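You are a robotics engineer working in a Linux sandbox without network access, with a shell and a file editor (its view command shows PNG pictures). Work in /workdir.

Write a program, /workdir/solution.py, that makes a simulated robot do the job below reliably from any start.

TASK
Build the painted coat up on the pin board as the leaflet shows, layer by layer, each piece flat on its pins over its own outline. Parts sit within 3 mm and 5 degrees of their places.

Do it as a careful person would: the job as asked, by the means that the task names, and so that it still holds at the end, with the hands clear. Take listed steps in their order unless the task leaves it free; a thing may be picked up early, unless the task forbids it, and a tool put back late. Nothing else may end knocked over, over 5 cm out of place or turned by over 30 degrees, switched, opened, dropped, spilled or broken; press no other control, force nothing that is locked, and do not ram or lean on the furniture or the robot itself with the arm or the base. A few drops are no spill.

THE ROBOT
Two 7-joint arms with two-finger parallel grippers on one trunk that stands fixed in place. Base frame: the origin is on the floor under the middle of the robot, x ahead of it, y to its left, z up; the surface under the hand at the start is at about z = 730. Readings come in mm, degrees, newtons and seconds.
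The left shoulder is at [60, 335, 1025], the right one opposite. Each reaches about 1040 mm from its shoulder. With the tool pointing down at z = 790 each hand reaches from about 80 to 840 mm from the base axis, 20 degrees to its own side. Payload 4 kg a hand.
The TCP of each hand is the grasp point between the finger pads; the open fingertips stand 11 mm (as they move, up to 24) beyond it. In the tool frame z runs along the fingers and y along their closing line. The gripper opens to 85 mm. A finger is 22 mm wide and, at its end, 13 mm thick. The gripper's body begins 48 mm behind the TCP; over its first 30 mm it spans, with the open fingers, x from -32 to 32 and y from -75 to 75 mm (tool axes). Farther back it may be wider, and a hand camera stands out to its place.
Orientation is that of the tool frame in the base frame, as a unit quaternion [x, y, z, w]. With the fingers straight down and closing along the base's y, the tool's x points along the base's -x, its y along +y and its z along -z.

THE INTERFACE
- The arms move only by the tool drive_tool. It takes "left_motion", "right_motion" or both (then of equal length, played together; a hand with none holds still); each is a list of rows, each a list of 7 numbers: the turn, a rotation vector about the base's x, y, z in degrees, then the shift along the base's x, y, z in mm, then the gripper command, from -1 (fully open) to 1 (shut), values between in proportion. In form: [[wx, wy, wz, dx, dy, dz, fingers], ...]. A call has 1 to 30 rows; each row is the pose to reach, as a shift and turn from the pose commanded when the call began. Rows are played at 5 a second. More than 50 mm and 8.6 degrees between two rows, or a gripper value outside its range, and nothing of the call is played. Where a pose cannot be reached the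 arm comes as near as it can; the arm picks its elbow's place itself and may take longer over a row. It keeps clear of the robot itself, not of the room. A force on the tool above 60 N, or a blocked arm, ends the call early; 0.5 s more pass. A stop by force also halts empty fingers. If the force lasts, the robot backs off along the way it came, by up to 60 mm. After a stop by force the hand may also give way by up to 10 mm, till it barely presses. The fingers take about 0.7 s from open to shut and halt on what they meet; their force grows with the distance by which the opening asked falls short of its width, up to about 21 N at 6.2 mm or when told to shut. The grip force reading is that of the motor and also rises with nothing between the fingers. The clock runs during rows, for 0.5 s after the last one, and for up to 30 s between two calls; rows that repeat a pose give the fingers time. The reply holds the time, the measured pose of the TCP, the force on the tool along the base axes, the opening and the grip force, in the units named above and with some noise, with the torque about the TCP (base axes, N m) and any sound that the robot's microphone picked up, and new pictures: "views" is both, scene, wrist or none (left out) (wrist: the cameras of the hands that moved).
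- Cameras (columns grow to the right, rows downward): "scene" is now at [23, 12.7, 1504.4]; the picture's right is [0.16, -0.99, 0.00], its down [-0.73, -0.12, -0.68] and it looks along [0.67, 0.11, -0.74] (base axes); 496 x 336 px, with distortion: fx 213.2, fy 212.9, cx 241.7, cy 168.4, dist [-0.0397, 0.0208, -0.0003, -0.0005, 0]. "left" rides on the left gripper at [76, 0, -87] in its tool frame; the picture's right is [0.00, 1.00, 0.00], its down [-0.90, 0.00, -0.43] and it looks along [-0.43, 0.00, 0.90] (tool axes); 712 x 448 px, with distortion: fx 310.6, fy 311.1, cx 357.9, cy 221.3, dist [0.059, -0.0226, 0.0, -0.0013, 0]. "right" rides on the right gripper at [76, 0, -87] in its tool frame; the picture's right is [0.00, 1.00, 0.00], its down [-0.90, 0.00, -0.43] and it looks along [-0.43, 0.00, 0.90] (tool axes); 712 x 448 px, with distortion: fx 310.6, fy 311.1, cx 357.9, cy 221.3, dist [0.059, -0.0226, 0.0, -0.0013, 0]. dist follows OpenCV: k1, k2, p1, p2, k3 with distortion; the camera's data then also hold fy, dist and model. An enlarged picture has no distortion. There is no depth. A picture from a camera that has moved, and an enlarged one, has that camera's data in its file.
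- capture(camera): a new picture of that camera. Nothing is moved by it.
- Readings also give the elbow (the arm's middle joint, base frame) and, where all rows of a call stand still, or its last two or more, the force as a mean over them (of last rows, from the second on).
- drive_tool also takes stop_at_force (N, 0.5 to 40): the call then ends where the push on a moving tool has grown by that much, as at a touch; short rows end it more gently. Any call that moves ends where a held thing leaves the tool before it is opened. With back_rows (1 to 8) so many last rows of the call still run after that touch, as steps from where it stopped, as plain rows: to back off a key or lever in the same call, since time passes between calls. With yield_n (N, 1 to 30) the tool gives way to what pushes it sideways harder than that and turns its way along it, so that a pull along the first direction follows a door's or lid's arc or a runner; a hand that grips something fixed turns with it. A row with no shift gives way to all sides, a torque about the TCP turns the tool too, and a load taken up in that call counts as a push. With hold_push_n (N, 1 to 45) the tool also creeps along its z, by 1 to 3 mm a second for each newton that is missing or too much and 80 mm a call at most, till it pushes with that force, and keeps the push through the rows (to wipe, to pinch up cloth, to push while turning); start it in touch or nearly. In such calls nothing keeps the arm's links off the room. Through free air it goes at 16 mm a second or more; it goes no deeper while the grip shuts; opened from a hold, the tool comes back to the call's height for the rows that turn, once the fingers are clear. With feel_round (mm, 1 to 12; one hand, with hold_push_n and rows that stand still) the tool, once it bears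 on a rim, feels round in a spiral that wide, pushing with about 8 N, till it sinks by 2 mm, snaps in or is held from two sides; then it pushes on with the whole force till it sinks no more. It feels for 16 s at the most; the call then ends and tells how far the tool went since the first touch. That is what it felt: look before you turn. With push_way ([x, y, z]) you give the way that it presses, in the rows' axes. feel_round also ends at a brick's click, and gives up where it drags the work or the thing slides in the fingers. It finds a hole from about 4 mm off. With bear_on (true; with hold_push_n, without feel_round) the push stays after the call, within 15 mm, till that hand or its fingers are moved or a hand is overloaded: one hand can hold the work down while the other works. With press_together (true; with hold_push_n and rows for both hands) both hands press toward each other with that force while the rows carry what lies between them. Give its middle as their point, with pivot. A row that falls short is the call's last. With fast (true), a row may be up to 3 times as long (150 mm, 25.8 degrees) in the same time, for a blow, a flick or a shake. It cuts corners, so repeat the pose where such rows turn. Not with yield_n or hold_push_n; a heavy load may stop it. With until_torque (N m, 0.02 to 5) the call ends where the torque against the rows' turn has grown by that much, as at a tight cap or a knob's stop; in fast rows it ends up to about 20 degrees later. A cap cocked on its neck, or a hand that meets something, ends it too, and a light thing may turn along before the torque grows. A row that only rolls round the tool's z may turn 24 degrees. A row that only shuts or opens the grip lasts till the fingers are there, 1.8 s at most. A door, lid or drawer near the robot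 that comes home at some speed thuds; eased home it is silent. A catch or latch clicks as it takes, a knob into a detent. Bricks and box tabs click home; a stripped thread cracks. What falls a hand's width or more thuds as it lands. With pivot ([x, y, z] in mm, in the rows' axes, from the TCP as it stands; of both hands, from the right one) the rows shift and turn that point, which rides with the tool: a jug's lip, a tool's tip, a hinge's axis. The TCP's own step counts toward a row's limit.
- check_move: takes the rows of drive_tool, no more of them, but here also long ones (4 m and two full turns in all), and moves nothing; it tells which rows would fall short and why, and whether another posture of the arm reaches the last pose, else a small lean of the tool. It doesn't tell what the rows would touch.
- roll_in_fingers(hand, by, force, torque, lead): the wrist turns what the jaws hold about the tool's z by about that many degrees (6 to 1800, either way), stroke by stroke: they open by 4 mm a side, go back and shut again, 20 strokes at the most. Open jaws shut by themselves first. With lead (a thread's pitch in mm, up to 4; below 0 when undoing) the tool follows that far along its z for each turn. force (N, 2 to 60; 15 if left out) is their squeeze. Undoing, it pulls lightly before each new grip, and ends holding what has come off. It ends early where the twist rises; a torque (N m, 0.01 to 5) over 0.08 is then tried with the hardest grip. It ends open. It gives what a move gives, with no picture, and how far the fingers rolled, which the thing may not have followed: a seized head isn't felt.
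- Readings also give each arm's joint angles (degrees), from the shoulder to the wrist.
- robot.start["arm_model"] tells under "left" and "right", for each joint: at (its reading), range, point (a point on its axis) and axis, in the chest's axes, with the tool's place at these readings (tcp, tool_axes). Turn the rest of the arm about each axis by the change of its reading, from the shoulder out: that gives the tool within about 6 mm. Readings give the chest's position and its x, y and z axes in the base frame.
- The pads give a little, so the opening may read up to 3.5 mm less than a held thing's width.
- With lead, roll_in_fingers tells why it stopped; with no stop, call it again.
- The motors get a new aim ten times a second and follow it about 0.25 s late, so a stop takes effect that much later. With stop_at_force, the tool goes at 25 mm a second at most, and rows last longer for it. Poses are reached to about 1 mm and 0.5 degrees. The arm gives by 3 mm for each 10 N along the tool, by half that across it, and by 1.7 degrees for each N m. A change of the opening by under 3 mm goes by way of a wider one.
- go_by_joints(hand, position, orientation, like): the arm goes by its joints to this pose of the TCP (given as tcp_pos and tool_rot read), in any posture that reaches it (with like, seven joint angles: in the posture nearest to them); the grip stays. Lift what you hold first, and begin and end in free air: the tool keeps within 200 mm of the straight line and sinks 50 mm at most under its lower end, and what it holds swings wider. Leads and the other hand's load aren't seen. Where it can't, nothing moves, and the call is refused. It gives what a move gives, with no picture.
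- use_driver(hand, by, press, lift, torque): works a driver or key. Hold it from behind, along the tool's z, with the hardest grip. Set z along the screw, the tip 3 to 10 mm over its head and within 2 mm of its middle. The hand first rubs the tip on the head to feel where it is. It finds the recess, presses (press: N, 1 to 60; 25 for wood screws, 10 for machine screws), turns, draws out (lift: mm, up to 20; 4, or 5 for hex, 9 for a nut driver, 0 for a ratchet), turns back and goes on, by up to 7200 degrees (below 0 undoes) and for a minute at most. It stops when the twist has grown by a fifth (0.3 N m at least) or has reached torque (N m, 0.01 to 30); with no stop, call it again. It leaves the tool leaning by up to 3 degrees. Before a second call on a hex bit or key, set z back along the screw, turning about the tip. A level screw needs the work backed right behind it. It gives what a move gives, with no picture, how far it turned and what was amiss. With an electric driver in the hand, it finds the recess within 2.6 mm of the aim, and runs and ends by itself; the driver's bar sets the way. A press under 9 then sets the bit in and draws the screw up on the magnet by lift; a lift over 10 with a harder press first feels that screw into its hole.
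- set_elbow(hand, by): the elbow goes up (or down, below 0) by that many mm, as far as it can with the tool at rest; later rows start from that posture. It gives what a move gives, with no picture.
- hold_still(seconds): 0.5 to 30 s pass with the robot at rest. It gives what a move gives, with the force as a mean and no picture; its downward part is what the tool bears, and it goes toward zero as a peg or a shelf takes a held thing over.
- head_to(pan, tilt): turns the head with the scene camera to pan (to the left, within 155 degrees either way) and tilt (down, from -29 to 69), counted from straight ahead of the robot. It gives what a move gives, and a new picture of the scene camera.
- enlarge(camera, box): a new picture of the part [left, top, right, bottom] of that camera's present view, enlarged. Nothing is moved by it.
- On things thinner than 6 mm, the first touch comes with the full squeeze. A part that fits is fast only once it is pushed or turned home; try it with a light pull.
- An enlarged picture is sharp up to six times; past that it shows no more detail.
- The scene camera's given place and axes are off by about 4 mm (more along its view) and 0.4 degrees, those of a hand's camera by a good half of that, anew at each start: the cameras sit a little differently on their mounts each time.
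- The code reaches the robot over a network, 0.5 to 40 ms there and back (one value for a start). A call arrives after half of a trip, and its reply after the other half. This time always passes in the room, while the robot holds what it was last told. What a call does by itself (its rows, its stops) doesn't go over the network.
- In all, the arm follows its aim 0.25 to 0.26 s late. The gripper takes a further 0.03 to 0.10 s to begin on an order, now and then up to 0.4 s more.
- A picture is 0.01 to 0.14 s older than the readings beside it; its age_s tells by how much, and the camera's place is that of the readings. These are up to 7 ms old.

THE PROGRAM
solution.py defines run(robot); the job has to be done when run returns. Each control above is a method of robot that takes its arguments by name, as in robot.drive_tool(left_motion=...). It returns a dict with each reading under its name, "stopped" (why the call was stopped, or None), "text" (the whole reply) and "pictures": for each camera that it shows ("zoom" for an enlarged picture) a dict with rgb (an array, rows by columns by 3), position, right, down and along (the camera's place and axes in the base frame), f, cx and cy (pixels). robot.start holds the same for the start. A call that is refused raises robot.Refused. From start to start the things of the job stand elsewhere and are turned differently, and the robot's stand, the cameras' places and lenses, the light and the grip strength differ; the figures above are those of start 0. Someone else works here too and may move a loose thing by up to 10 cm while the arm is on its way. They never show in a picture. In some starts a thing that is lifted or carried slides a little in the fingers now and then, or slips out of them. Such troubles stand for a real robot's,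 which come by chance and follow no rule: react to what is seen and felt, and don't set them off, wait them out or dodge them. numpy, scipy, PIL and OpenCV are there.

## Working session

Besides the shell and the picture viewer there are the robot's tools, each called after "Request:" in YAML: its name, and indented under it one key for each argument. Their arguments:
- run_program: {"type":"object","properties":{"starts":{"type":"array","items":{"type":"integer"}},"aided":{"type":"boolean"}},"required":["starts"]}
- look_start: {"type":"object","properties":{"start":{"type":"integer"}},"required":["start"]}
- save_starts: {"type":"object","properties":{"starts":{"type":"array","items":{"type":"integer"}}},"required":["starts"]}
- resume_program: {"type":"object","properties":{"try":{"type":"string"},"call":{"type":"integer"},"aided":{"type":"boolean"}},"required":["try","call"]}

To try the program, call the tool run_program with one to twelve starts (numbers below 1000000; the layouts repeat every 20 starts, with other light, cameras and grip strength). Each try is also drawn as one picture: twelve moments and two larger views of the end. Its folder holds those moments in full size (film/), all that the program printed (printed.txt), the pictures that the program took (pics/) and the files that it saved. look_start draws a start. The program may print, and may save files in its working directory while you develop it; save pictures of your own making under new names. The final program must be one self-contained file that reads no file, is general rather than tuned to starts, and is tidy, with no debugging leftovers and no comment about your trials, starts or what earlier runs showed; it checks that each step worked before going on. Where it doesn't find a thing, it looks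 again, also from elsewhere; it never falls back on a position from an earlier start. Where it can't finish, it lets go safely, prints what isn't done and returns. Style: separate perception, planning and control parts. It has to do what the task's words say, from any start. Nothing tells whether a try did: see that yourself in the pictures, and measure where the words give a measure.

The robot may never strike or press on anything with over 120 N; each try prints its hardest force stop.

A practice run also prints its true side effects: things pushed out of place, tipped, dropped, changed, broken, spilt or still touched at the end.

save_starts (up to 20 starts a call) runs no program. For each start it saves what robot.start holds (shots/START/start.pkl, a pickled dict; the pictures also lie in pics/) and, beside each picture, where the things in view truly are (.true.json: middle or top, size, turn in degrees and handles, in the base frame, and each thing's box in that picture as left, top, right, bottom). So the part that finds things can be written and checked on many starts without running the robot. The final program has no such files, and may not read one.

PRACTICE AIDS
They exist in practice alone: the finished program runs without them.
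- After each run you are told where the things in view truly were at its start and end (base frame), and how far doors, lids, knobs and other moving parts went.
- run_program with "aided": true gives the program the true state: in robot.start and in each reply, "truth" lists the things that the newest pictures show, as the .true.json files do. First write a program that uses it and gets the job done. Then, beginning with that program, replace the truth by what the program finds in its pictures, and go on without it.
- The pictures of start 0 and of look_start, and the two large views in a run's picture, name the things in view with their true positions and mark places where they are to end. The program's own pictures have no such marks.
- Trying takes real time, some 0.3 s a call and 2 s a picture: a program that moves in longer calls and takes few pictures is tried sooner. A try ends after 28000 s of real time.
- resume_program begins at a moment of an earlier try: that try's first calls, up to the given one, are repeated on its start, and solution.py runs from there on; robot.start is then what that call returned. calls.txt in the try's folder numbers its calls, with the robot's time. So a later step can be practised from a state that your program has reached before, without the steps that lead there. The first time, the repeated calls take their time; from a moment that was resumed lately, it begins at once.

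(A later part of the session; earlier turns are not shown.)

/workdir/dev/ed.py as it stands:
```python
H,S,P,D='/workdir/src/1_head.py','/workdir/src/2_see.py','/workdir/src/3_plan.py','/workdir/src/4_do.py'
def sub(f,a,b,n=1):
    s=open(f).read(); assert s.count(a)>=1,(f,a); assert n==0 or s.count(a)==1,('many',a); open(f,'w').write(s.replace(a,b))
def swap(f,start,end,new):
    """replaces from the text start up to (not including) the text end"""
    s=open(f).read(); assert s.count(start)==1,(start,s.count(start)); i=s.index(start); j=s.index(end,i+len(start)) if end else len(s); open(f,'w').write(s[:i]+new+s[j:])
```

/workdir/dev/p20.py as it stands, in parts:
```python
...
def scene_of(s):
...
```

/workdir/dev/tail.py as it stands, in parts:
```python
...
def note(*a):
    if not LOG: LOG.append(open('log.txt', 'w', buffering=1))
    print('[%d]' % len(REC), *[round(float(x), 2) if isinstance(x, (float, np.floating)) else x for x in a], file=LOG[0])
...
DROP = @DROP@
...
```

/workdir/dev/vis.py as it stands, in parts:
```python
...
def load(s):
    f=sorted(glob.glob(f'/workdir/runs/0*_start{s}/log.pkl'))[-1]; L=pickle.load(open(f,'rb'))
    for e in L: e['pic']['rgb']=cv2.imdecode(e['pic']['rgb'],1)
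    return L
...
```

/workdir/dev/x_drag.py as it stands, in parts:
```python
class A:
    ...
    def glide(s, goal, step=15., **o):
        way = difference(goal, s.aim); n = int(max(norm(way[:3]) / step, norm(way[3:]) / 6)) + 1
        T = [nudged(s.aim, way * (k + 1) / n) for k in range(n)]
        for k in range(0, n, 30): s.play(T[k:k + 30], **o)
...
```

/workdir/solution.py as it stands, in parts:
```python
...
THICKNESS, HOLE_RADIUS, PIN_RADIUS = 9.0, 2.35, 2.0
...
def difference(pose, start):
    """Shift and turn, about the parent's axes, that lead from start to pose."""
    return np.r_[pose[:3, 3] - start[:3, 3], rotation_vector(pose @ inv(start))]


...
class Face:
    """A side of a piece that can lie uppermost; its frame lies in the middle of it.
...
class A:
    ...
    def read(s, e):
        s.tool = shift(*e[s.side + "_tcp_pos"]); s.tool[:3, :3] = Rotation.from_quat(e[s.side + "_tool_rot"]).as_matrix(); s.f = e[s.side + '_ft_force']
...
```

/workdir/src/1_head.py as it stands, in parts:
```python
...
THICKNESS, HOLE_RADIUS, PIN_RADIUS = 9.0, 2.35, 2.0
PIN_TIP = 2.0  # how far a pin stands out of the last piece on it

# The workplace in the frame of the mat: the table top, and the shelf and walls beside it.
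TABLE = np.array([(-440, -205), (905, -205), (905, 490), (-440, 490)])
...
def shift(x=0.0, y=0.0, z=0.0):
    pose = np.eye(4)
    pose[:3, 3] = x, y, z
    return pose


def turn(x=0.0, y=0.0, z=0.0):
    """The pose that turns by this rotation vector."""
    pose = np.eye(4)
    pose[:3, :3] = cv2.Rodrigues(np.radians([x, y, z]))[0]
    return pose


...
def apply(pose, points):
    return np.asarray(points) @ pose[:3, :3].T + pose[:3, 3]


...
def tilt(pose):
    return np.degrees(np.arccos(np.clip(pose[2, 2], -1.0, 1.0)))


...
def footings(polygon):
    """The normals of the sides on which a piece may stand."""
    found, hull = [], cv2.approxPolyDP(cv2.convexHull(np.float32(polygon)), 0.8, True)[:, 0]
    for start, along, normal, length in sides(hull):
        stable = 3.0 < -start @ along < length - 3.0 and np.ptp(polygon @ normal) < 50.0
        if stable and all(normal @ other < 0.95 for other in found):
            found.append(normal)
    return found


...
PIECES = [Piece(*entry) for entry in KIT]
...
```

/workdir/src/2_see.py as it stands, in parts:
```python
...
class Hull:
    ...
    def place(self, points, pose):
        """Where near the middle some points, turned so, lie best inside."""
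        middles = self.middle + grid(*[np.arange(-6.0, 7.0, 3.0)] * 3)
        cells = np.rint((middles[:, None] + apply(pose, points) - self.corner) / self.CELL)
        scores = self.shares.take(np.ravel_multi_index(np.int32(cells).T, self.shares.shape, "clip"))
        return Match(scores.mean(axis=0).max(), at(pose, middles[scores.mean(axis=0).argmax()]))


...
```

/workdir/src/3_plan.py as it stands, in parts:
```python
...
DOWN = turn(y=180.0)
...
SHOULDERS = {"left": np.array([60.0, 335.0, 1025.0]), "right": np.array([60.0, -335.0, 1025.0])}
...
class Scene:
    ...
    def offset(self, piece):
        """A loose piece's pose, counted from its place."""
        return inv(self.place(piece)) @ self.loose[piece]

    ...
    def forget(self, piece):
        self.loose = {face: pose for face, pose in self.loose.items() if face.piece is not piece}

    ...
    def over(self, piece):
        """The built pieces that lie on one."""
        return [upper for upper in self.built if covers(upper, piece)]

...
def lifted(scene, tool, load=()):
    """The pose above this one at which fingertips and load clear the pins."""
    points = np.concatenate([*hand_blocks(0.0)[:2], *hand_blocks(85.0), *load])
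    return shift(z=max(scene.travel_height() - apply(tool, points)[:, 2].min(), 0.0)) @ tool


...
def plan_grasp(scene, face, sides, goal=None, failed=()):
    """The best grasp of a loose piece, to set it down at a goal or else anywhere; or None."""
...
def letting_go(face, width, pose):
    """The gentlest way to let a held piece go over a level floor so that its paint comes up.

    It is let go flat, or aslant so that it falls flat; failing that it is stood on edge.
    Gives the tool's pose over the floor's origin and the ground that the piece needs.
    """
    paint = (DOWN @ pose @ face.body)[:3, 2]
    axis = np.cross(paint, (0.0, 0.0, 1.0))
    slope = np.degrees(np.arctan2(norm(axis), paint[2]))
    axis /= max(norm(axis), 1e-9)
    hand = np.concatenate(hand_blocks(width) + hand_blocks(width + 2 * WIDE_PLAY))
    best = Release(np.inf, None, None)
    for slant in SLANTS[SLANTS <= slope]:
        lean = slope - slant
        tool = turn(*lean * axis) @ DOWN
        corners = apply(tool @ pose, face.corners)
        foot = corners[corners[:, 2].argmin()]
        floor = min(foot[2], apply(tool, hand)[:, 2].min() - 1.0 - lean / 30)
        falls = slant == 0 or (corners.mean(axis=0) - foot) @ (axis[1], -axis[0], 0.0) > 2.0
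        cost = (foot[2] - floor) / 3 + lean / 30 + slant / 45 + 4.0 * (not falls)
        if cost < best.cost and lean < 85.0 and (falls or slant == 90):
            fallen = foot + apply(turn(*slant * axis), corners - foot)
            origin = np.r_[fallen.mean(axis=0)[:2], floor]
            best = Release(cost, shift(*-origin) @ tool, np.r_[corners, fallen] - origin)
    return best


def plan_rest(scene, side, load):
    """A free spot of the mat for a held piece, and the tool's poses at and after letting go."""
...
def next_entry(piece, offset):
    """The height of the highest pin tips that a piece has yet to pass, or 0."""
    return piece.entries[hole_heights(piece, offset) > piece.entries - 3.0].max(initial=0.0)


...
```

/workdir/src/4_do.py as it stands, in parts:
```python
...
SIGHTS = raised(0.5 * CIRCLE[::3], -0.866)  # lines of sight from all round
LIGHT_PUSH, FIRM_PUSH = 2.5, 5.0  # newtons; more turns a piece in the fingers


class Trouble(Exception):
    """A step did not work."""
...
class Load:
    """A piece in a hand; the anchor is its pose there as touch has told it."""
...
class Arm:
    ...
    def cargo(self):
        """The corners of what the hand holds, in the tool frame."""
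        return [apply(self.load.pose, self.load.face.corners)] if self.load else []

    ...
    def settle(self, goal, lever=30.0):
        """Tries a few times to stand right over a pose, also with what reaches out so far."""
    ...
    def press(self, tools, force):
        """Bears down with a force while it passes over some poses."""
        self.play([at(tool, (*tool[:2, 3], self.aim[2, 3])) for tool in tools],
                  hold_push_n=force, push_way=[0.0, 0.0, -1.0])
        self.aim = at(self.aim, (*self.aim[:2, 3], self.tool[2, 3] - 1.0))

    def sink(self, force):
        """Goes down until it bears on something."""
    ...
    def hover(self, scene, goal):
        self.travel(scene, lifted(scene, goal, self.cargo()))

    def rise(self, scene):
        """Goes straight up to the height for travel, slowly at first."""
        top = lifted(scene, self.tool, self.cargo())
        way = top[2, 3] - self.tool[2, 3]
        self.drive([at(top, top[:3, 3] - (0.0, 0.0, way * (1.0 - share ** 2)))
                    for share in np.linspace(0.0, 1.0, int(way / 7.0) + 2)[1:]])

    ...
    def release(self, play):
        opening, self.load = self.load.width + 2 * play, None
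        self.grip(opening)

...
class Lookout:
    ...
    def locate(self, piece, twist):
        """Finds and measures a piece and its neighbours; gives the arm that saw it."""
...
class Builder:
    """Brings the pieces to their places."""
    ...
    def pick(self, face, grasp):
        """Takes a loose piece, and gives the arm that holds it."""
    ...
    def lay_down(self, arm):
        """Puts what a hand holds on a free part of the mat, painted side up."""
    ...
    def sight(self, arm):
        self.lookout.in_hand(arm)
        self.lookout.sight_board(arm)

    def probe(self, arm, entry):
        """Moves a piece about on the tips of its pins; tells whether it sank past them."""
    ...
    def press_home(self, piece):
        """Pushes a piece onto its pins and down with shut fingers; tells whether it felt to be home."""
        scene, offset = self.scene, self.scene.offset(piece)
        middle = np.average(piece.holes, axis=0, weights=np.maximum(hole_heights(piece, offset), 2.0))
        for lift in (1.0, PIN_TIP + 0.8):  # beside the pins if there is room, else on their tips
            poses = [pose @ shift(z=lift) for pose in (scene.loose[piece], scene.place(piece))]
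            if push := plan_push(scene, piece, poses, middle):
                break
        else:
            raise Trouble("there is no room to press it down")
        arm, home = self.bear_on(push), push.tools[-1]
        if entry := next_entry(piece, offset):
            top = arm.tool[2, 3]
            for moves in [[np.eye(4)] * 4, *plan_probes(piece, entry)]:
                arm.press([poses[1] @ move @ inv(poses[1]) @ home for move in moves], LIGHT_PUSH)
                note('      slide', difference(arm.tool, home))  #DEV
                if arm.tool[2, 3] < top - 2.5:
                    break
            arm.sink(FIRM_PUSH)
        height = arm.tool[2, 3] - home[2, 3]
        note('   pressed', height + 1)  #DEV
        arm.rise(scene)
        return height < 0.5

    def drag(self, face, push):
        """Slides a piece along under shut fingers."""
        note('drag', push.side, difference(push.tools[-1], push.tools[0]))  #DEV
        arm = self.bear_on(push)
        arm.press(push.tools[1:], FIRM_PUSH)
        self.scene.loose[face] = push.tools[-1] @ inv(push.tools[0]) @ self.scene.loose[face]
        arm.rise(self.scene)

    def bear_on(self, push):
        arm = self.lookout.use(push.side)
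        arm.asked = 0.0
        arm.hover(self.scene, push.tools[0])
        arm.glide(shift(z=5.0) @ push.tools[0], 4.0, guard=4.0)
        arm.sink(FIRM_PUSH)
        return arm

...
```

Request:
resume_program:
  try: "025_start27"
  call: 204
  aided: true

```text
start 27: the program ran to its end; ended at 598 s after 146 calls; force stops 0; side effects: none; picture: runs/028_start27/film.png
truly, at the start (base frame, mm): left olive sleeve middle [455.0, 336.0, 742.0], turned -32.0 degrees; right olive sleeve middle [430.0, 204.0, 742.0], turned 94.0 degrees; olive underlayer middle [470.0, 121.0, 742.0], turned -90.0 degrees; chestnut checked skirt panel middle [461.0, -213.0, 742.0], turned 103.0 degrees; brown checked skirt panel middle [442.0, -292.0, 742.0], turned 93.0 degrees; chestnut bodice middle [670.0, -287.0, 741.0], turned -151.0 degrees; violet collar middle [330.0, -71.0, 742.0], turned -61.0 degrees; cream belt ties middle [516.0, -435.0, 734.0], turned 116.0 degrees; cream belt middle [337.0, -303.0, 742.0], turned -68.0 degrees; pin board middle [480.0, -20.0, 763.0], turned -90.0 degrees; coat work mat middle [490.0, -20.0, 734.0], turned -90.0 degrees; coat leaflet middle [789.0, 18.0, 863.0], turned -88.0 degrees
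truly, at the end (base frame, mm): left olive sleeve middle [503.0, 25.0, 754.0], turned -90.0 degrees; right olive sleeve middle [503.0, -61.0, 754.0], turned -90.0 degrees; olive underlayer middle [486.0, -16.0, 763.0], turned -90.0 degrees; chestnut checked skirt panel middle [461.0, -213.0, 742.0], turned 103.0 degrees; brown checked skirt panel middle [442.0, -292.0, 742.0], turned 93.0 degrees; chestnut bodice middle [522.0, -17.0, 772.0], turned -89.0 degrees; violet collar middle [484.0, -65.0, 763.0], turned -90.0 degrees; cream belt ties middle [516.0, -435.0, 734.0], turned 116.0 degrees; cream belt middle [338.0, -302.0, 742.0], turned -68.0 degrees; pin board middle [482.0, -18.0, 763.0], turned -90.0 degrees; coat work mat middle [490.0, -20.0, 734.0], turned -90.0 degrees; coat leaflet middle [789.0, 18.0, 863.0], turned -88.0 degrees
[477. -69. 763.] -80.0
force 5 step 2.0 spin -58.0 finger [ 2.8  8.8 -0.1] F [-0.2, -2.7, 4.8] piece [2. 5. 0.] 0.0 [479. -64. 763.]
force 5 step 2.0 spin -58.0 finger [-2.7 -7.5  0.2] F [-0.1, 2.5, 4.5] piece [0. 0. 0.] 0.0 [479. -64. 763.]
force 5 step 2.0 spin -58.0 finger [-2.1 -7.  -0.1] F [-0.5, 2.3, 5.0] piece [0. 0. 0.] 0.0 [479. -64. 763.]
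force 10 step 2.0 spin -58.0 finger [-1.8 -5.7 -0.2] F [0.9, 4.5, 8.5] piece [-2. -5.  0.] 0.0 [477. -69. 763.]
force 10 step 2.0 spin -58.0 finger [3.2 7.  0. ] F [-1.8, -5.3, 9.7] piece [3. 6. 0.] 0.0 [480. -63. 763.]
force 10 step 2.0 spin -58.0 finger [-1.6 -5.2  0. ] F [1.0, 3.8, 9.9] piece [-1. -5.  0.] 0.0 [479. -68. 763.]
force 14 step 2.0 spin -58.0 finger [2.6 5.1 0.3] F [-1.5, -7.2, 13.4] piece [2. 4. 0.] -1.0 [481. -64. 763.]
force 14 step 2.0 spin -58.0 finger [-0.8 -3.6  0.1] F [0.8, 5.0, 13.5] piece [-2. -9.  0.] 0.0 [479. -73. 763.]
force 14 step 2.0 spin -58.0 finger [3.6 8.  0.1] F [-1.3, -6.6, 14.2] piece [3. 9. 0.] 0.0 [482. -64. 763.]
force 5 step 2.0 spin 32.0 finger [-2.4 -8.7 -0.2] F [-0.4, 1.6, 3.7] piece [-1. -3.  0.] 0.0 [481. -67. 763.]
force 5 step 2.0 spin 32.0 finger [ 2.9  8.6 -0.1] F [-1.3, -1.5, 4.7] piece [2. 4. 0.] -1.0 [483. -63. 763.]
force 5 step 2.0 spin 32.0 finger [-1.9 -8.5  0.2] F [0.2, 1.1, 5.2] piece [ -3. -10.   0.] 0.0 [480. -73. 763.]
force 10 step 2.0 spin 32.0 finger [3.  8.  0.1] F [-2.7, -5.0, 10.3] piece [2. 5. 0.] 0.0 [482. -68. 763.]
force 10 step 2.0 spin 32.0 finger [3.1 7.3 0.2] F [-2.2, -6.2, 11.1] piece [0. 0. 0.] -1.0 [482. -68. 763.]
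force 10 step 2.0 spin 32.0 finger [2.8 6.8 0.1] F [-2.6, -5.8, 12.2] piece [1. 2. 0.] -7.0 [483. -66. 763.]
force 14 step 2.0 spin 32.0 finger [3.  6.4 0. ] F [-2.4, -6.2, 12.6] piece [0. 0. 0.] 0.0 [483. -66. 763.]
force 14 step 2.0 spin 32.0 finger [ 2.3  6.5 -0.2] F [-2.0, -6.6, 13.2] piece [0. 0. 0.] 0.0 [483. -66. 763.]
force 14 step 2.0 spin 32.0 finger [2.6 5.7 0.2] F [-2.5, -6.1, 12.6] piece [1. 1. 0.] 0.0 [484. -65. 763.]
```

```bash
cd /workdir && cat > dev/e30.py <<'EOF'
from ed import *
sub(P,"""        falls = slant == 0 or (corners.mean(axis=0) - foot) @ (axis[1], -axis[0], 0.0) > 2.0
        cost = (foot[2] - floor) / 3 + lean / 30 + slant / 45 + 4.0 * (not falls)
        if cost < best.cost and lean < 85.0 and (falls or slant == 90):
""","""        if slant == 90:
            sound = np.ptp(corners[:, 2]) < TALLEST
        else:
            sound = slant == 0 or (corners.mean(axis=0) - foot) @ (axis[1], -axis[0], 0.0) > 2.0
        cost = (foot[2] - floor) / 3 + lean / 30 + slant / 45 + 3.0 * (slant == 90)
        if sound and cost < best.cost and lean < 85.0:
""")
sub(H,"np.ptp(polygon @ normal) < 50.0","np.ptp(polygon @ normal) < TALLEST")
sub(H,"PIN_TIP = 2.0  # how far a pin stands out of the last piece on it\n","PIN_TIP = 2.0  # how far a pin stands out of the last piece on it\nTALLEST = 50.0  # a piece that stands higher on its edge topples\n")
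sub(D,"LIGHT_PUSH, FIRM_PUSH = 2.5, 5.0  # newtons; more turns a piece in the fingers\n","LIGHT_PUSH, FIRM_PUSH = 2.5, 5.0  # newtons; more turns a piece in the fingers\nDRAG_PUSH = 10.0  # with less the fingertips slide over a piece\n")
sub(D,"""        arm = self.bear_on(push)
        arm.press(push.tools[1:], FIRM_PUSH)
""","""        arm = self.bear_on(push, DRAG_PUSH)
        arm.press(push.tools[1:] + push.tools[-1:] * 2, DRAG_PUSH)
""")
sub(D,"arm, home = self.bear_on(push), push.tools[-1]","arm, home = self.bear_on(push, FIRM_PUSH), push.tools[-1]")
sub(D,"""    def bear_on(self, push):
""","""    def bear_on(self, push, force):
""")
sub(D,"""        arm.glide(shift(z=5.0) @ push.tools[0], 4.0, guard=4.0)
        arm.sink(FIRM_PUSH)
""","""        arm.glide(shift(z=5.0) @ push.tools[0], 4.0, guard=4.0)
        arm.sink(force)
""")
EOF
cd dev && python e30.py && cat > t25.py <<'EOF'
from p20 import *
sc=scene_of(3)
for p in PIECES:
    for f in p.faces[1:]:
      for tl in ([(0,0)] if f is not p.faces[1] or p.radius>50 else [(0,0),(30,0),(-30,0),(0,30),(0,-30)]):
        P0=turn(z=30)@turn(*tl); z=738-apply(P0,f.corners)[:,2].min()
        sc.loose={f:shift(480,-250,z)@P0}; t=time.time()
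        g=plan_grasp(sc,f,SHOULDERS)
        if not g: print(p.name,p.faces.index(f),tl,'none'); continue
        r=letting_go(f,g.width,inv(g.tool)); P=r.tool@inv(g.tool)
        L=Load(f,g.width,inv(g.tool)); sc.loose={}; t1=time.time(); pl=plan_rest(sc,g.side,L)
        print('%-21s'%p.name,p.faces.index(f),tl,'w %.1f cost %.1f pitch %.0f lean %.0f slant %.0f drop %.1f'%(g.width,g.cost,tilt(g.tool@DOWN),tilt(r.tool@DOWN),np.degrees(np.arccos(np.clip((P[:3,:3]@f.body[:3,2])[2],-1,1))),apply(P,f.corners)[:,2].min()),pl is not None,round(t1-t,1),round(time.time()-t1,1),flush=True)
EOF
python t25.py
```

```text
left sleeve           1 (0, 0) w 39.1 cost 3.5 pitch 52 lean 48 slant 80 drop 0.0 True 1.9 1.5
left sleeve           2 (0, 0) w 9.0 cost 6.3 pitch 0 lean 20 slant 70 drop 0.0 True 0.6 1.8
left sleeve           3 (0, 0) w 9.0 cost 6.2 pitch 0 lean 15 slant 75 drop 0.0 True 0.6 1.8
right sleeve          1 (0, 0) w 36.4 cost 3.7 pitch 52 lean 48 slant 80 drop 0.0 True 2.1 1.6
right sleeve          2 (0, 0) w 9.0 cost 6.3 pitch 0 lean 20 slant 70 drop 0.0 True 0.6 2.4
underlayer            1 (0, 0) w 44.4 cost 4.5 pitch 52 lean 48 slant 80 drop 0.0 True 0.9 1.6
bodice                1 (0, 0) w 50.0 cost 5.9 pitch 52 lean 48 slant 80 drop 0.0 True 0.9 2.0
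bodice                1 (30, 0) w 29.7 cost 6.1 pitch 45 lean 55 slant 80 drop 0.0 True 0.6 2.2
bodice                1 (-30, 0) w 50.0 cost 9.9 pitch 52 lean 53 slant 75 drop 1.2 True 1.1 1.9
bodice                1 (0, 30) w 29.7 cost 5.7 pitch 52 lean 48 slant 80 drop 0.0 True 0.4 1.9
bodice                1 (0, -30) w 29.7 cost 5.7 pitch 52 lean 48 slant 80 drop 0.0 True 0.5 1.9
bodice                2 (0, 0) w 9.0 cost 6.3 pitch 0 lean 20 slant 70 drop 0.0 True 0.5 2.2
bodice                3 (0, 0) w 9.0 cost 6.4 pitch 0 lean 30 slant 60 drop 0.0 True 0.6 2.4
collar                1 (0, 0) w 28.2 cost 8.7 pitch 52 lean 38 slant 90 drop 0.3 True 0.9 2.8
collar                1 (30, 0) w 28.2 cost 9.5 pitch 52 lean 38 slant 90 drop 3.2 True 0.6 2.2
collar                1 (-30, 0) w 28.2 cost 8.7 pitch 52 lean 38 slant 90 drop 0.3 True 0.5 1.9
collar                1 (0, 30) w 22.5 cost 9.2 pitch 52 lean 38 slant 90 drop 3.0 True 0.3 1.9
collar                1 (0, -30) w 22.5 cost 8.7 pitch 52 lean 38 slant 90 drop 1.2 True 0.3 2.1
collar                2 (0, 0) w 22.5 cost 3.1 pitch 52 lean 8 slant 30 drop 0.0 True 0.2 2.2
collar                3 (0, 0) w 31.1 cost 3.1 pitch 52 lean 8 slant 30 drop 0.0 True 0.3 2.1
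collar                4 (0, 0) w 30.7 cost 3.1 pitch 52 lean 8 slant 30 drop 0.0 True 0.4 2.9
collar                5 (0, 0) w 23.5 cost 3.1 pitch 52 lean 8 slant 30 drop 0.0 True 0.3 2.8
collar                6 (0, 0) w 28.2 cost 3.1 pitch 52 lean 8 slant 30 drop 0.0 True 0.3 2.6
chestnut skirt panel  1 (0, 0) w 37.4 cost 4.0 pitch 52 lean 48 slant 80 drop 0.0 True 2.5 2.1
chestnut skirt panel  2 (0, 0) w 9.0 cost 6.3 pitch 0 lean 20 slant 70 drop 0.0 True 0.6 1.8
brown skirt panel     1 (0, 0) w 33.7 cost 4.2 pitch 52 lean 48 slant 80 drop 0.0 True 2.6 1.8
brown skirt panel     2 (0, 0) w 9.0 cost 6.4 pitch 0 lean 30 slant 60 drop -0.0 True 0.7 2.0
brown skirt panel     3 (0, 0) w 9.0 cost 6.4 pitch 0 lean 30 slant 60 drop 0.0 True 0.7 2.0
belt                  1 (0, 0) w 13.8 cost 4.8 pitch 45 lean 65 slant 70 drop 0.0 True 2.0 2.0
belt                  1 (30, 0) w 46.7 cost 10.8 pitch 52 lean 38 slant 90 drop 9.0 True 0.8 2.1
belt                  1 (-30, 0) w 46.7 cost 10.5 pitch 52 lean 38 slant 90 drop 8.2 True 0.7 2.1
belt                  1 (0, 30) w 14.2 cost 5.7 pitch 52 lean 58 slant 70 drop 2.4 True 0.7 2.0
belt                  1 (0, -30) w 13.8 cost 3.6 pitch 52 lean 58 slant 70 drop 0.0 True 0.5 2.1
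belt                  2 (0, 0) w 14.6 cost 3.1 pitch 52 lean 8 slant 30 drop 0.0 True 0.2 2.3
belt                  3 (0, 0) w 46.7 cost 3.2 pitch 52 lean 8 slant 30 drop 0.3 True 0.3 3.1
belt                  4 (0, 0) w 15.4 cost 3.1 pitch 52 lean 8 slant 30 drop 0.0 True 0.2 2.6
belt                  5 (0, 0) w 46.7 cost 3.2 pitch 45 lean 5 slant 40 drop 0.0 True 0.3 2.9
belt ties             1 (0, 0) w 25.7 cost 3.5 pitch 52 lean 48 slant 80 drop 0.0 True 2.7 1.9
belt ties             2 (0, 0) w 9.0 cost 6.4 pitch 0 lean 30 slant 60 drop 0.0 True 0.8 2.5
belt ties             3 (0, 0) w 9.0 cost 6.4 pitch 0 lean 30 slant 60 drop -0.0 True 0.5 2.1
```

```bash
cd /workdir && cat >> dev/tail.py <<'EOF'

FLIP = @FLIP@
if FLIP:
    _advance = Builder.advance; _flipped = set()
    def advance(self, piece):
        if piece.name in FLIP and piece not in _flipped:
            scene = self.scene
            self.lookout.locate(piece, 180.0)
            fake = Face(piece, piece.polygon, shift(z=-THICKNESS) @ turn(y=180.0)); fake.corners = piece.corners
            SOLIDS[fake] = SOLIDS[piece]; _flipped.add(piece)
            scene.loose[fake] = scene.loose.pop(piece)
            g = plan_grasp(scene, fake, SHOULDERS)
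            if g:
                self.lay_down(self.pick(fake, g)); scene.forget(piece)
                raise Trouble('flipped for a test')
            scene.forget(piece)
        return _advance(self, piece)
    Builder.advance = advance

ASKEW = @ASKEW@
if ASKEW:
    _thread2, _seat2 = Builder.thread, Builder.seat; _askew = set()
    def thread2(self, arm):
        piece = arm.load.face
        if piece.name in ASKEW and piece not in _askew:
            _askew.add(piece); entry = piece.entries.max()
            arm.hover(self.scene, self.over(arm)); self.sight(arm)
            arm.glide(lifted(self.scene, self.over(arm), arm.cargo()))
            arm.glide(self.over(arm, entry + 3.0), 3.0, guard=5.0); self.sight(arm)
            if piece.entries.min() < entry:
                arm.settle(self.over(arm, entry + 2.5), piece.radius)
                arm.press([arm.aim] * 4, LIGHT_PUSH)
                if next_entry(piece, self.offset(arm)) == entry: self.probe(arm, entry)
                pivot = piece.holes[piece.entries == entry].mean(0); low = piece.entries.min()
                arm.glide(self.over(arm, low + 2.5), 1.0)
                arm.glide(self.over(arm, low + 2.5, shift(*pivot) @ turn(z=ASKEW[piece.name]) @ shift(*-pivot)), 1.0)
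            else:
                arm.glide(self.over(arm, entry + 1.5, shift(ASKEW[piece.name], 1.0)), 1.0)
            note('ASKEW', piece.name, difference(self.offset(arm), np.eye(4)))
            arm.release(RELEASE_PLAY); self.scene.loose[piece] = self.scene.place(piece); arm.rise(self.scene)
            if piece.name in ASKEW.get('blind', ()):
                del self.scene.loose[piece]; self.scene.built.append(piece); self.disturbed = True; raise Blind()
            raise Trouble('askew for a test')
        _thread2(self, arm)
    class Blind(BaseException): pass
    _advance2 = Builder.advance
    def advance2(self, piece):
        try: return _advance2(self, piece)
        except Blind: return True
    Builder.thread, Builder.advance = thread2, advance2
EOF
cat > dev/mk.sh <<'EOF'
#!/bin/bash
cd /workdir
if [ "$1" = final ]; then cat src/[0-9]_*.py | grep -v '#DEV$' > solution.py; else cat src/[0-9]_*.py dev/tail.py | sed "s/@DROP@/${1:-0}/;s/@FLIP@/${2:-0}/;s/@ASKEW@/${3:-0}/" > solution.py; fi
python -c "import ast;ast.parse(open('solution.py').read())" && wc -l solution.py
EOF
dev/mk.sh 0 "('left sleeve','bodice','brown skirt panel','belt ties','belt')" "{'right sleeve':3.0,'chestnut skirt panel':3.0,'brown skirt panel':2.5,'collar':2.5,'blind':('brown skirt panel',)}"
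```

```text
2297 solution.py
```

Request:
run_program:
  starts: [29,32,20,23]
  aided: true

```text
start 29: the program ran to its end; ended at 1248 s after 574 calls; force stops 0; side effects: coat belt is still touched; picture: runs/029_start29/film.png
truly, at the start (base frame, mm): left olive sleeve middle [331.0, 455.0, 740.0], turned -54.0 degrees; right olive sleeve middle [370.0, 307.0, 742.0], turned -90.0 degrees; olive underlayer middle [370.0, 221.0, 742.0], turned -90.0 degrees; chestnut checked skirt panel middle [330.0, -55.0, 742.0], turned -90.0 degrees; brown checked skirt panel middle [330.0, -132.0, 742.0], turned -90.0 degrees; chestnut bodice middle [545.0, -182.0, 742.0], turned 16.0 degrees; violet collar middle [504.0, -87.0, 742.0], turned -114.0 degrees; cream belt ties middle [462.0, -324.0, 734.0], turned -155.0 degrees; cream belt middle [353.0, -264.0, 742.0], turned -35.0 degrees; coat leaflet middle [709.0, 165.0, 863.0], turned -98.0 degrees; pin board middle [380.0, 80.0, 763.0], turned -90.0 degrees; coat work mat middle [390.0, 80.0, 734.0], turned -90.0 degrees
truly, at the end (base frame, mm): left olive sleeve middle [402.0, 122.0, 754.0], turned -90.0 degrees; right olive sleeve middle [401.0, 36.0, 754.0], turned -90.0 degrees; olive underlayer middle [384.0, 82.0, 763.0], turned -90.0 degrees; chestnut checked skirt panel middle [346.0, 104.0, 772.0], turned -90.0 degrees; brown checked skirt panel middle [347.0, 59.0, 772.0], turned -90.0 degrees; chestnut bodice middle [421.0, 82.0, 772.0], turned -90.0 degrees; violet collar middle [467.0, 72.0, 772.0], turned -89.0 degrees; cream belt ties middle [462.0, -324.0, 734.0], turned -155.0 degrees; cream belt middle [352.0, -34.0, 833.0], turned 174.0 degrees;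 pin board middle [380.0, 80.0, 763.0], turned -90.0 degrees; coat work mat middle [390.0, 80.0, 734.0], turned -90.0 degrees; coat leaflet middle [709.0, 165.0, 863.0], turned -98.0 degrees
left sleeve: the right arm did not get where it was sent
right sleeve: askew for a test
bodice: flipped for a test
bodice: it was not found
collar: askew for a test
chestnut skirt panel: askew for a test
brown skirt panel: flipped for a test
belt: flipped for a test
belt: the right arm did not get where it was sent
belt: the right arm did not get where it was sent
belt: the right arm did not get where it was sent
belt: the right arm did not get where it was sent
belt: the right arm did not get where it was sent
belt: the right arm did not get where it was sent
belt: the right arm did not get where it was sent
belt: the right arm did not get where it was sent
belt: the right arm did not get where it was sent
belt: the right arm did not get where it was sent
belt: the right arm did not get where it was sent
belt: the right arm did not get where it was sent
belt: the right arm did not get where it was sent
hands: the right arm did not get where it was sent
hands: the right arm did not get where it was sent
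hands: the right arm did not get where it was sent
hands: the right arm did not get where it was sent
Not done: belt, belt ties
calls 574 pictures 176 cpu 275 t [1247.7]

start 32: the program ran to its end; ended at 1577 s after 738 calls; force stops 0; side effects: none; picture: runs/029_start32/film.png
truly, at the start (base frame, mm): left olive sleeve middle [436.0, 317.0, 742.0], turned -171.0 degrees; right olive sleeve middle [470.0, 207.0, 742.0], turned -90.0 degrees; olive underlayer middle [470.0, 121.0, 742.0], turned -90.0 degrees; chestnut checked skirt panel middle [623.0, -389.0, 738.0], turned 95.0 degrees; brown checked skirt panel middle [446.0, -154.0, 742.0], turned 93.0 degrees; chestnut bodice middle [624.0, -174.0, 742.0], turned 97.0 degrees; violet collar middle [609.0, 91.0, 742.0], turned -149.0 degrees; cream belt ties middle [379.0, -376.0, 740.0], turned -113.0 degrees; cream belt middle [529.0, -269.0, 742.0], turned -77.0 degrees; pin board middle [480.0, -20.0, 763.0], turned -90.0 degrees; coat work mat middle [490.0, -20.0, 734.0], turned -90.0 degrees; coat leaflet middle [809.0, 24.0, 863.0], turned -79.0 degrees
truly, at the end (base frame, mm): left olive sleeve middle [501.0, 23.0, 754.0], turned -90.0 degrees; right olive sleeve middle [501.0, -63.0, 754.0], turned -90.0 degrees; olive underlayer middle [483.0, -19.0, 763.0], turned -90.0 degrees; chestnut checked skirt panel middle [446.0, 4.0, 772.0], turned -90.0 degrees; brown checked skirt panel middle [446.0, -41.0, 772.0], turned -90.0 degrees; chestnut bodice middle [520.0, -18.0, 772.0], turned -90.0 degrees; violet collar middle [566.0, -28.0, 772.0], turned -90.0 degrees; cream belt ties middle [453.0, -7.0, 781.0], turned -90.0 degrees; cream belt middle [505.0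, -20.0, 781.0], turned -90.0 degrees
left sleeve: flipped for a test
right sleeve: askew for a test
bodice: flipped for a test
collar: askew for a test
chestnut skirt panel: askew for a test
brown skirt panel: it slipped out of the fingers
belt: flipped for a test
belt ties: flipped for a test
The coat is built.
calls 738 pictures 252 cpu 348 t [1577.1]

start 20: the program ran to its end; ended at 1309 s after 462 calls; force stops 0; side effects: none; picture: runs/029_start20/film.png
truly, at the start (base frame, mm): left olive sleeve middle [457.0, 379.0, 742.0], turned -45.0 degrees; right olive sleeve middle [520.0, 257.0, 742.0], turned -90.0 degrees; olive underlayer middle [520.0, 171.0, 742.0], turned -90.0 degrees; chestnut checked skirt panel middle [525.0, -90.0, 742.0], turned -91.0 degrees; brown checked skirt panel middle [624.0, -335.0, 741.0], turned 160.0 degrees; chestnut bodice middle [435.0, -359.0, 734.0], turned 162.0 degrees; violet collar middle [383.0, 17.0, 742.0], turned 77.0 degrees; cream belt ties middle [647.0, -103.0, 742.0], turned -40.0 degrees; cream belt middle [693.0, -181.0, 742.0], turned -86.0 degrees; pin board middle [530.0, 30.0, 763.0], turned -90.0 degrees; coat work mat middle [540.0, 30.0, 734.0], turned -90.0 degrees
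truly, at the end (base frame, mm): left olive sleeve middle [479.0, -179.0, 742.0], turned -138.0 degrees; right olive sleeve middle [520.0, 257.0, 742.0], turned -90.0 degrees; olive underlayer middle [520.0, 171.0, 742.0], turned -90.0 degrees; chestnut checked skirt panel middle [525.0, -90.0, 742.0], turned -91.0 degrees; brown checked skirt panel middle [624.0, -335.0, 741.0], turned 160.0 degrees; chestnut bodice middle [435.0, -359.0, 734.0], turned 162.0 degrees; violet collar middle [383.0, 17.0, 742.0], turned 77.0 degrees; cream belt ties middle [647.0, -103.0, 742.0], turned -40.0 degrees; cream belt middle [693.0, -181.0, 742.0], turned -86.0 degrees
left sleeve: flipped for a test
left sleeve: it was not found
left sleeve: it was not found
left sleeve: it was not found
left sleeve: it was not found
Not done: left sleeve, right sleeve, underlayer, bodice, collar, chestnut skirt panel, brown skirt panel, belt, belt ties
calls 462 pictures 200 cpu 355 t [1308.7]

start 23: the program ran to its end; ended at 1355 s after 480 calls; force stops 0; side effects: none; picture: runs/029_start23/film.png
truly, at the start (base frame, mm): left olive sleeve middle [549.0, 335.0, 742.0], turned 35.0 degrees; right olive sleeve middle [570.0, 207.0, 742.0], turned -90.0 degrees; olive underlayer middle [639.0, 136.0, 742.0], turned 89.0 degrees; chestnut checked skirt panel middle [530.0, -155.0, 742.0], turned -90.0 degrees; brown checked skirt panel middle [461.0, -336.0, 742.0], turned -14.0 degrees; chestnut bodice middle [689.0, -349.0, 742.0], turned 162.0 degrees; violet collar middle [703.0, -265.0, 742.0], turned -19.0 degrees; cream belt ties middle [557.0, -391.0, 740.0], turned 14.0 degrees; cream belt middle [739.0, -141.0, 742.0], turned 102.0 degrees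; pin board middle [580.0, -20.0, 763.0], turned -90.0 degrees; coat work mat middle [590.0, -20.0, 734.0], turned -90.0 degrees
truly, at the end (base frame, mm): left olive sleeve middle [508.0, -206.0, 742.0], turned -118.0 degrees; right olive sleeve middle [570.0, 207.0, 742.0], turned -90.0 degrees; olive underlayer middle [639.0, 136.0, 742.0], turned 89.0 degrees; chestnut checked skirt panel middle [530.0, -155.0, 742.0], turned -90.0 degrees; brown checked skirt panel middle [461.0, -336.0, 742.0], turned -14.0 degrees; chestnut bodice middle [689.0, -349.0, 742.0], turned 162.0 degrees; violet collar middle [703.0, -265.0, 742.0], turned -19.0 degrees; cream belt ties middle [557.0, -391.0, 740.0], turned 14.0 degrees; cream belt middle [739.0, -141.0, 742.0], turned 102.0 degrees
left sleeve: flipped for a test
left sleeve: it was not found
left sleeve: it was not found
left sleeve: it was not found
left sleeve: it was not found
Not done: left sleeve, right sleeve, underlayer, bodice, collar, chestnut skirt panel, brown skirt panel, belt, belt ties
calls 480 pictures 213 cpu 378 t [1355.1]
```

```bash
cd /workdir && grep -v "steadied\|marks\|sink\|probe\|hue" runs/029_start29/log.txt | cut -c1-230 | awk '/===== left sleeve 0/{f=1} /===== right sleeve 0/{f=0} /===== belt 0/{f=1} /===== belt 4/{f=0} f'
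```

```text
[28] ===== left sleeve 0
[33] look_over {'right sleeve': 0.94, 'left sleeve': 0.92, 'collar': 0.42}
[34]    measure #1 left sleeve q 0.95 seen 1.00 [329.73 454.31 744.28] tilt 5.9
[35] grasp right 39.09 5.0 3.49 [826.94  71.68 760.52 144.02 -32.82 -35.99] [564.32  54.35 774.94 122.86 -43.68 -28.22]
[37]    TEXT right hand out of reach, approached as far as the arm can: row 12 (row 12: the arm would meet the other arm; short by 5.0 mm and 0.0 degrees)
[37] TROUBLE left sleeve the right arm did not get where it was sent 
[37] ===== left sleeve 1
[41] untangled [-35.1, 15.4, 1.1, 101.2, -0.5, 63.5, 1.3] [ 379.4 -558.7  980.2]
[46] survey {'chestnut skirt panel': 0.95, 'underlayer': 0.95, 'right sleeve': 0.94, 'brown skirt panel': 0.91, 'left sleeve': 0.89, 'collar': 0.86, 'bodice': 0.86, 'belt': 0.64, 'belt ties': 0.61}
[48] look_over {'right sleeve': 0.9, 'left sleeve': 0.89, 'collar': 0.4, 'belt': 0.31}
[49]    measure #2 left sleeve q 0.94 seen 1.00 [329.89 454.1  744.23] tilt 5.9
[49] grasp left 44.31 5.0 3.08 [265.5   23.31 760.94 193.11  -5.33   2.57] [374.31 -34.08 774.34 214.29  -0.     0.  ]
[51]    measure #3 left sleeve q 0.95 seen 1.00 [330.08 453.98 745.  ] tilt 6.2
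[54]    settle [ 0.12  0.45  0.23  0.02 -0.15  0.05] 2
[55]    at grasp [ 0.02 -0.45 -0.17 -0.12  0.29  0.13] 54.1
[56]    gripped 44.31 44.0
[57]    in_hand #4 left sleeve q 0.97 seen 0.72 [330.12 453.83 744.99] tilt 6.1 [ 0.04 -0.15 -0.01  0.03 -0.02 -0.49] 44.0 
[60]    in_hand #5 left sleeve q 0.90 seen 0.72 [399.41 123.24 815.43] tilt 0.2 [ 0.03  0.06  0.02 -0.03 -0.02 -0.17] 44.0 
[61]    board #6  q 0.69 seen 0.34 [379.36  80.65 750.29] tilt 0.0 [-0.41 -0.04  0.02  0.   -0.   -0.03]
[64]    in_hand #7 left sleeve q 0.93 seen 0.72 [399.43 122.07 774.09] tilt 0.0 [-0.4  -0.12 -0.02 -0.   -0.03  0.07] 44.0 
[65]    board #8  q 0.71 seen 0.41 [379.05  80.39 750.29] tilt 0.0 [-0.31 -0.26  0.02 -0.   -0.   -0.06]
[65]    settle [ 0.3   0.1  -1.33  0.04 -0.02 -0.03] 0
[65]    ready 11.0 0.34
[68]    DOWN left sleeve 0 [ 0.47 -0.27  0.38  0.09 -0.15  0.15]
[72]    board #9  q 0.80 seen 0.71 [379.44  80.57 750.27] tilt 0.0 [ 0.39  0.18 -0.   -0.   -0.    0.01]
[73]       pinned left sleeve 0.93 1.0 [ 0.2  -0.12 -0.43  0.06  0.3   0.06] free 0.95 [ 0.37 -0.23  0.25  0.77  0.25 -0.09]
[73]       pinned left sleeve 0.93 1.0 [ 0.2  -0.12 -0.43  0.06  0.3   0.06] free 0.95 [ 0.37 -0.23  0.25  0.77  0.25 -0.09]
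[73]    placed #10 left sleeve q 0.93 seen 1.00 [-41.53  20.65   8.57] tilt 0.3 [ 0.2  -0.12 -0.43  0.06  0.3   0.06] 0.66
[500] ===== belt 0
[503] look_over {'belt': 0.7, 'belt ties': 0.64}
[504]    measure #145 belt q 1.00 seen 1.00 [ 352.98 -263.96  747.27] tilt 0.0
[504] grasp right 13.87 5.0 4.29 [307.84  12.28 765.19 132.54  33.16  30.43] [533.08  49.7  804.2   40.57  29.27 -34.18]
[506]    settle [-0.51  0.18 -0.31 -0.27 -0.35  0.05] 0
[507]    at grasp [ 0.09 -0.62 -0.11  0.14  0.44  0.1 ] 23.6
[508]    gripped 13.87 12.7
[509] lay_down [364.93 -44.1  738.26] [422.95  42.98 765.49 287.26  62.56  19.19] slant 70.0 drop 2.61
[515] TROUBLE belt flipped for a test 
[515] ===== belt 1
[522] survey {'belt ties': 0.6, 'belt': 0.37}
[524] look_over {}
[525]    measure #146 belt q 0.87 seen 1.00 [366.61 -44.69 747.27] tilt 0.0
[527] scan [390.25  81.95 738.27] [array([385., -53., 747.])]
[536]       body 17 [(np.float64(0.601966811150897), np.float64(1.1669425055493967)), (np.float64(0.6678097509046862), np.float64(1.3488697452652962))]
[536]    body #147 belt BACK q 0.67 seen 0.99 [366.44 -45.13 747.73] tilt 7.1 [384.61 -52.56 747.27]
[536]    body #148 belt BACK q 0.67 seen 0.99 [366.44 -45.13 747.73] tilt 7.1 [384.61 -52.56 747.27]
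[536]    body #149 belt BACK q 0.67 seen 0.99 [366.44 -45.13 747.73] tilt 7.1 [384.61 -52.56 747.27]
[536]    body #150 belt BACK q 0.67 seen 0.99 [366.44 -45.13 747.73] tilt 7.1 [384.61 -52.56 747.27]
[536] grasp right 13.81 5.0 5.47 [424.55  41.32 767.19 113.11  43.57  10.13] [528.44  49.27 805.7   41.    29.52 -33.96]
[538]    settle [-0.56 -0.07  0.39 -0.35 -0.35  0.12] 0
[539]    at grasp [-0.56 -0.17 -1.21 -0.33 -0.25  0.14] 23.5
[540]    gripped 13.81 13.2
[541] lay_down [315.48 -43.19 738.26] [381.87  49.88 768.13 130.22 -49.62 -42.4 ] slant 70.0 drop -0.0
[542]    TEXT right hand out of reach, approached as far as the arm can: row 17 (row 17: joint 6, 7 at its end (1 is at the shoulder); short by 5.0 mm and 5.0 degrees)
[542] TROUBLE belt the right arm did not get where it was sent 
[542] ===== belt 2
[543] lay_down [315.48 -43.19 738.26] [381.87  49.88 768.13 130.22 -49.62 -42.4 ] slant 70.0 drop -0.0
[544]    TEXT right hand out of reach, approached as far as the arm can: row 2 (row 2: joint 6, 7 at its end (1 is at the shoulder); short by 10.0 mm and 8.0 degrees)
[544] TROUBLE belt the right arm did not get where it was sent 
[544] ===== belt 3
[545] lay_down [315.48 -43.19 738.26] [381.87  49.88 768.13 130.22 -49.62 -42.4 ] slant 70.0 drop -0.0
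[546]    TEXT right hand out of reach, approached as far as the arm can: row 1 (row 1: joint 6, 7 at its end (1 is at the shoulder); short by 3.0 mm and 2.0 degrees)
[546] TROUBLE belt the right arm did not get where it was sent 
```

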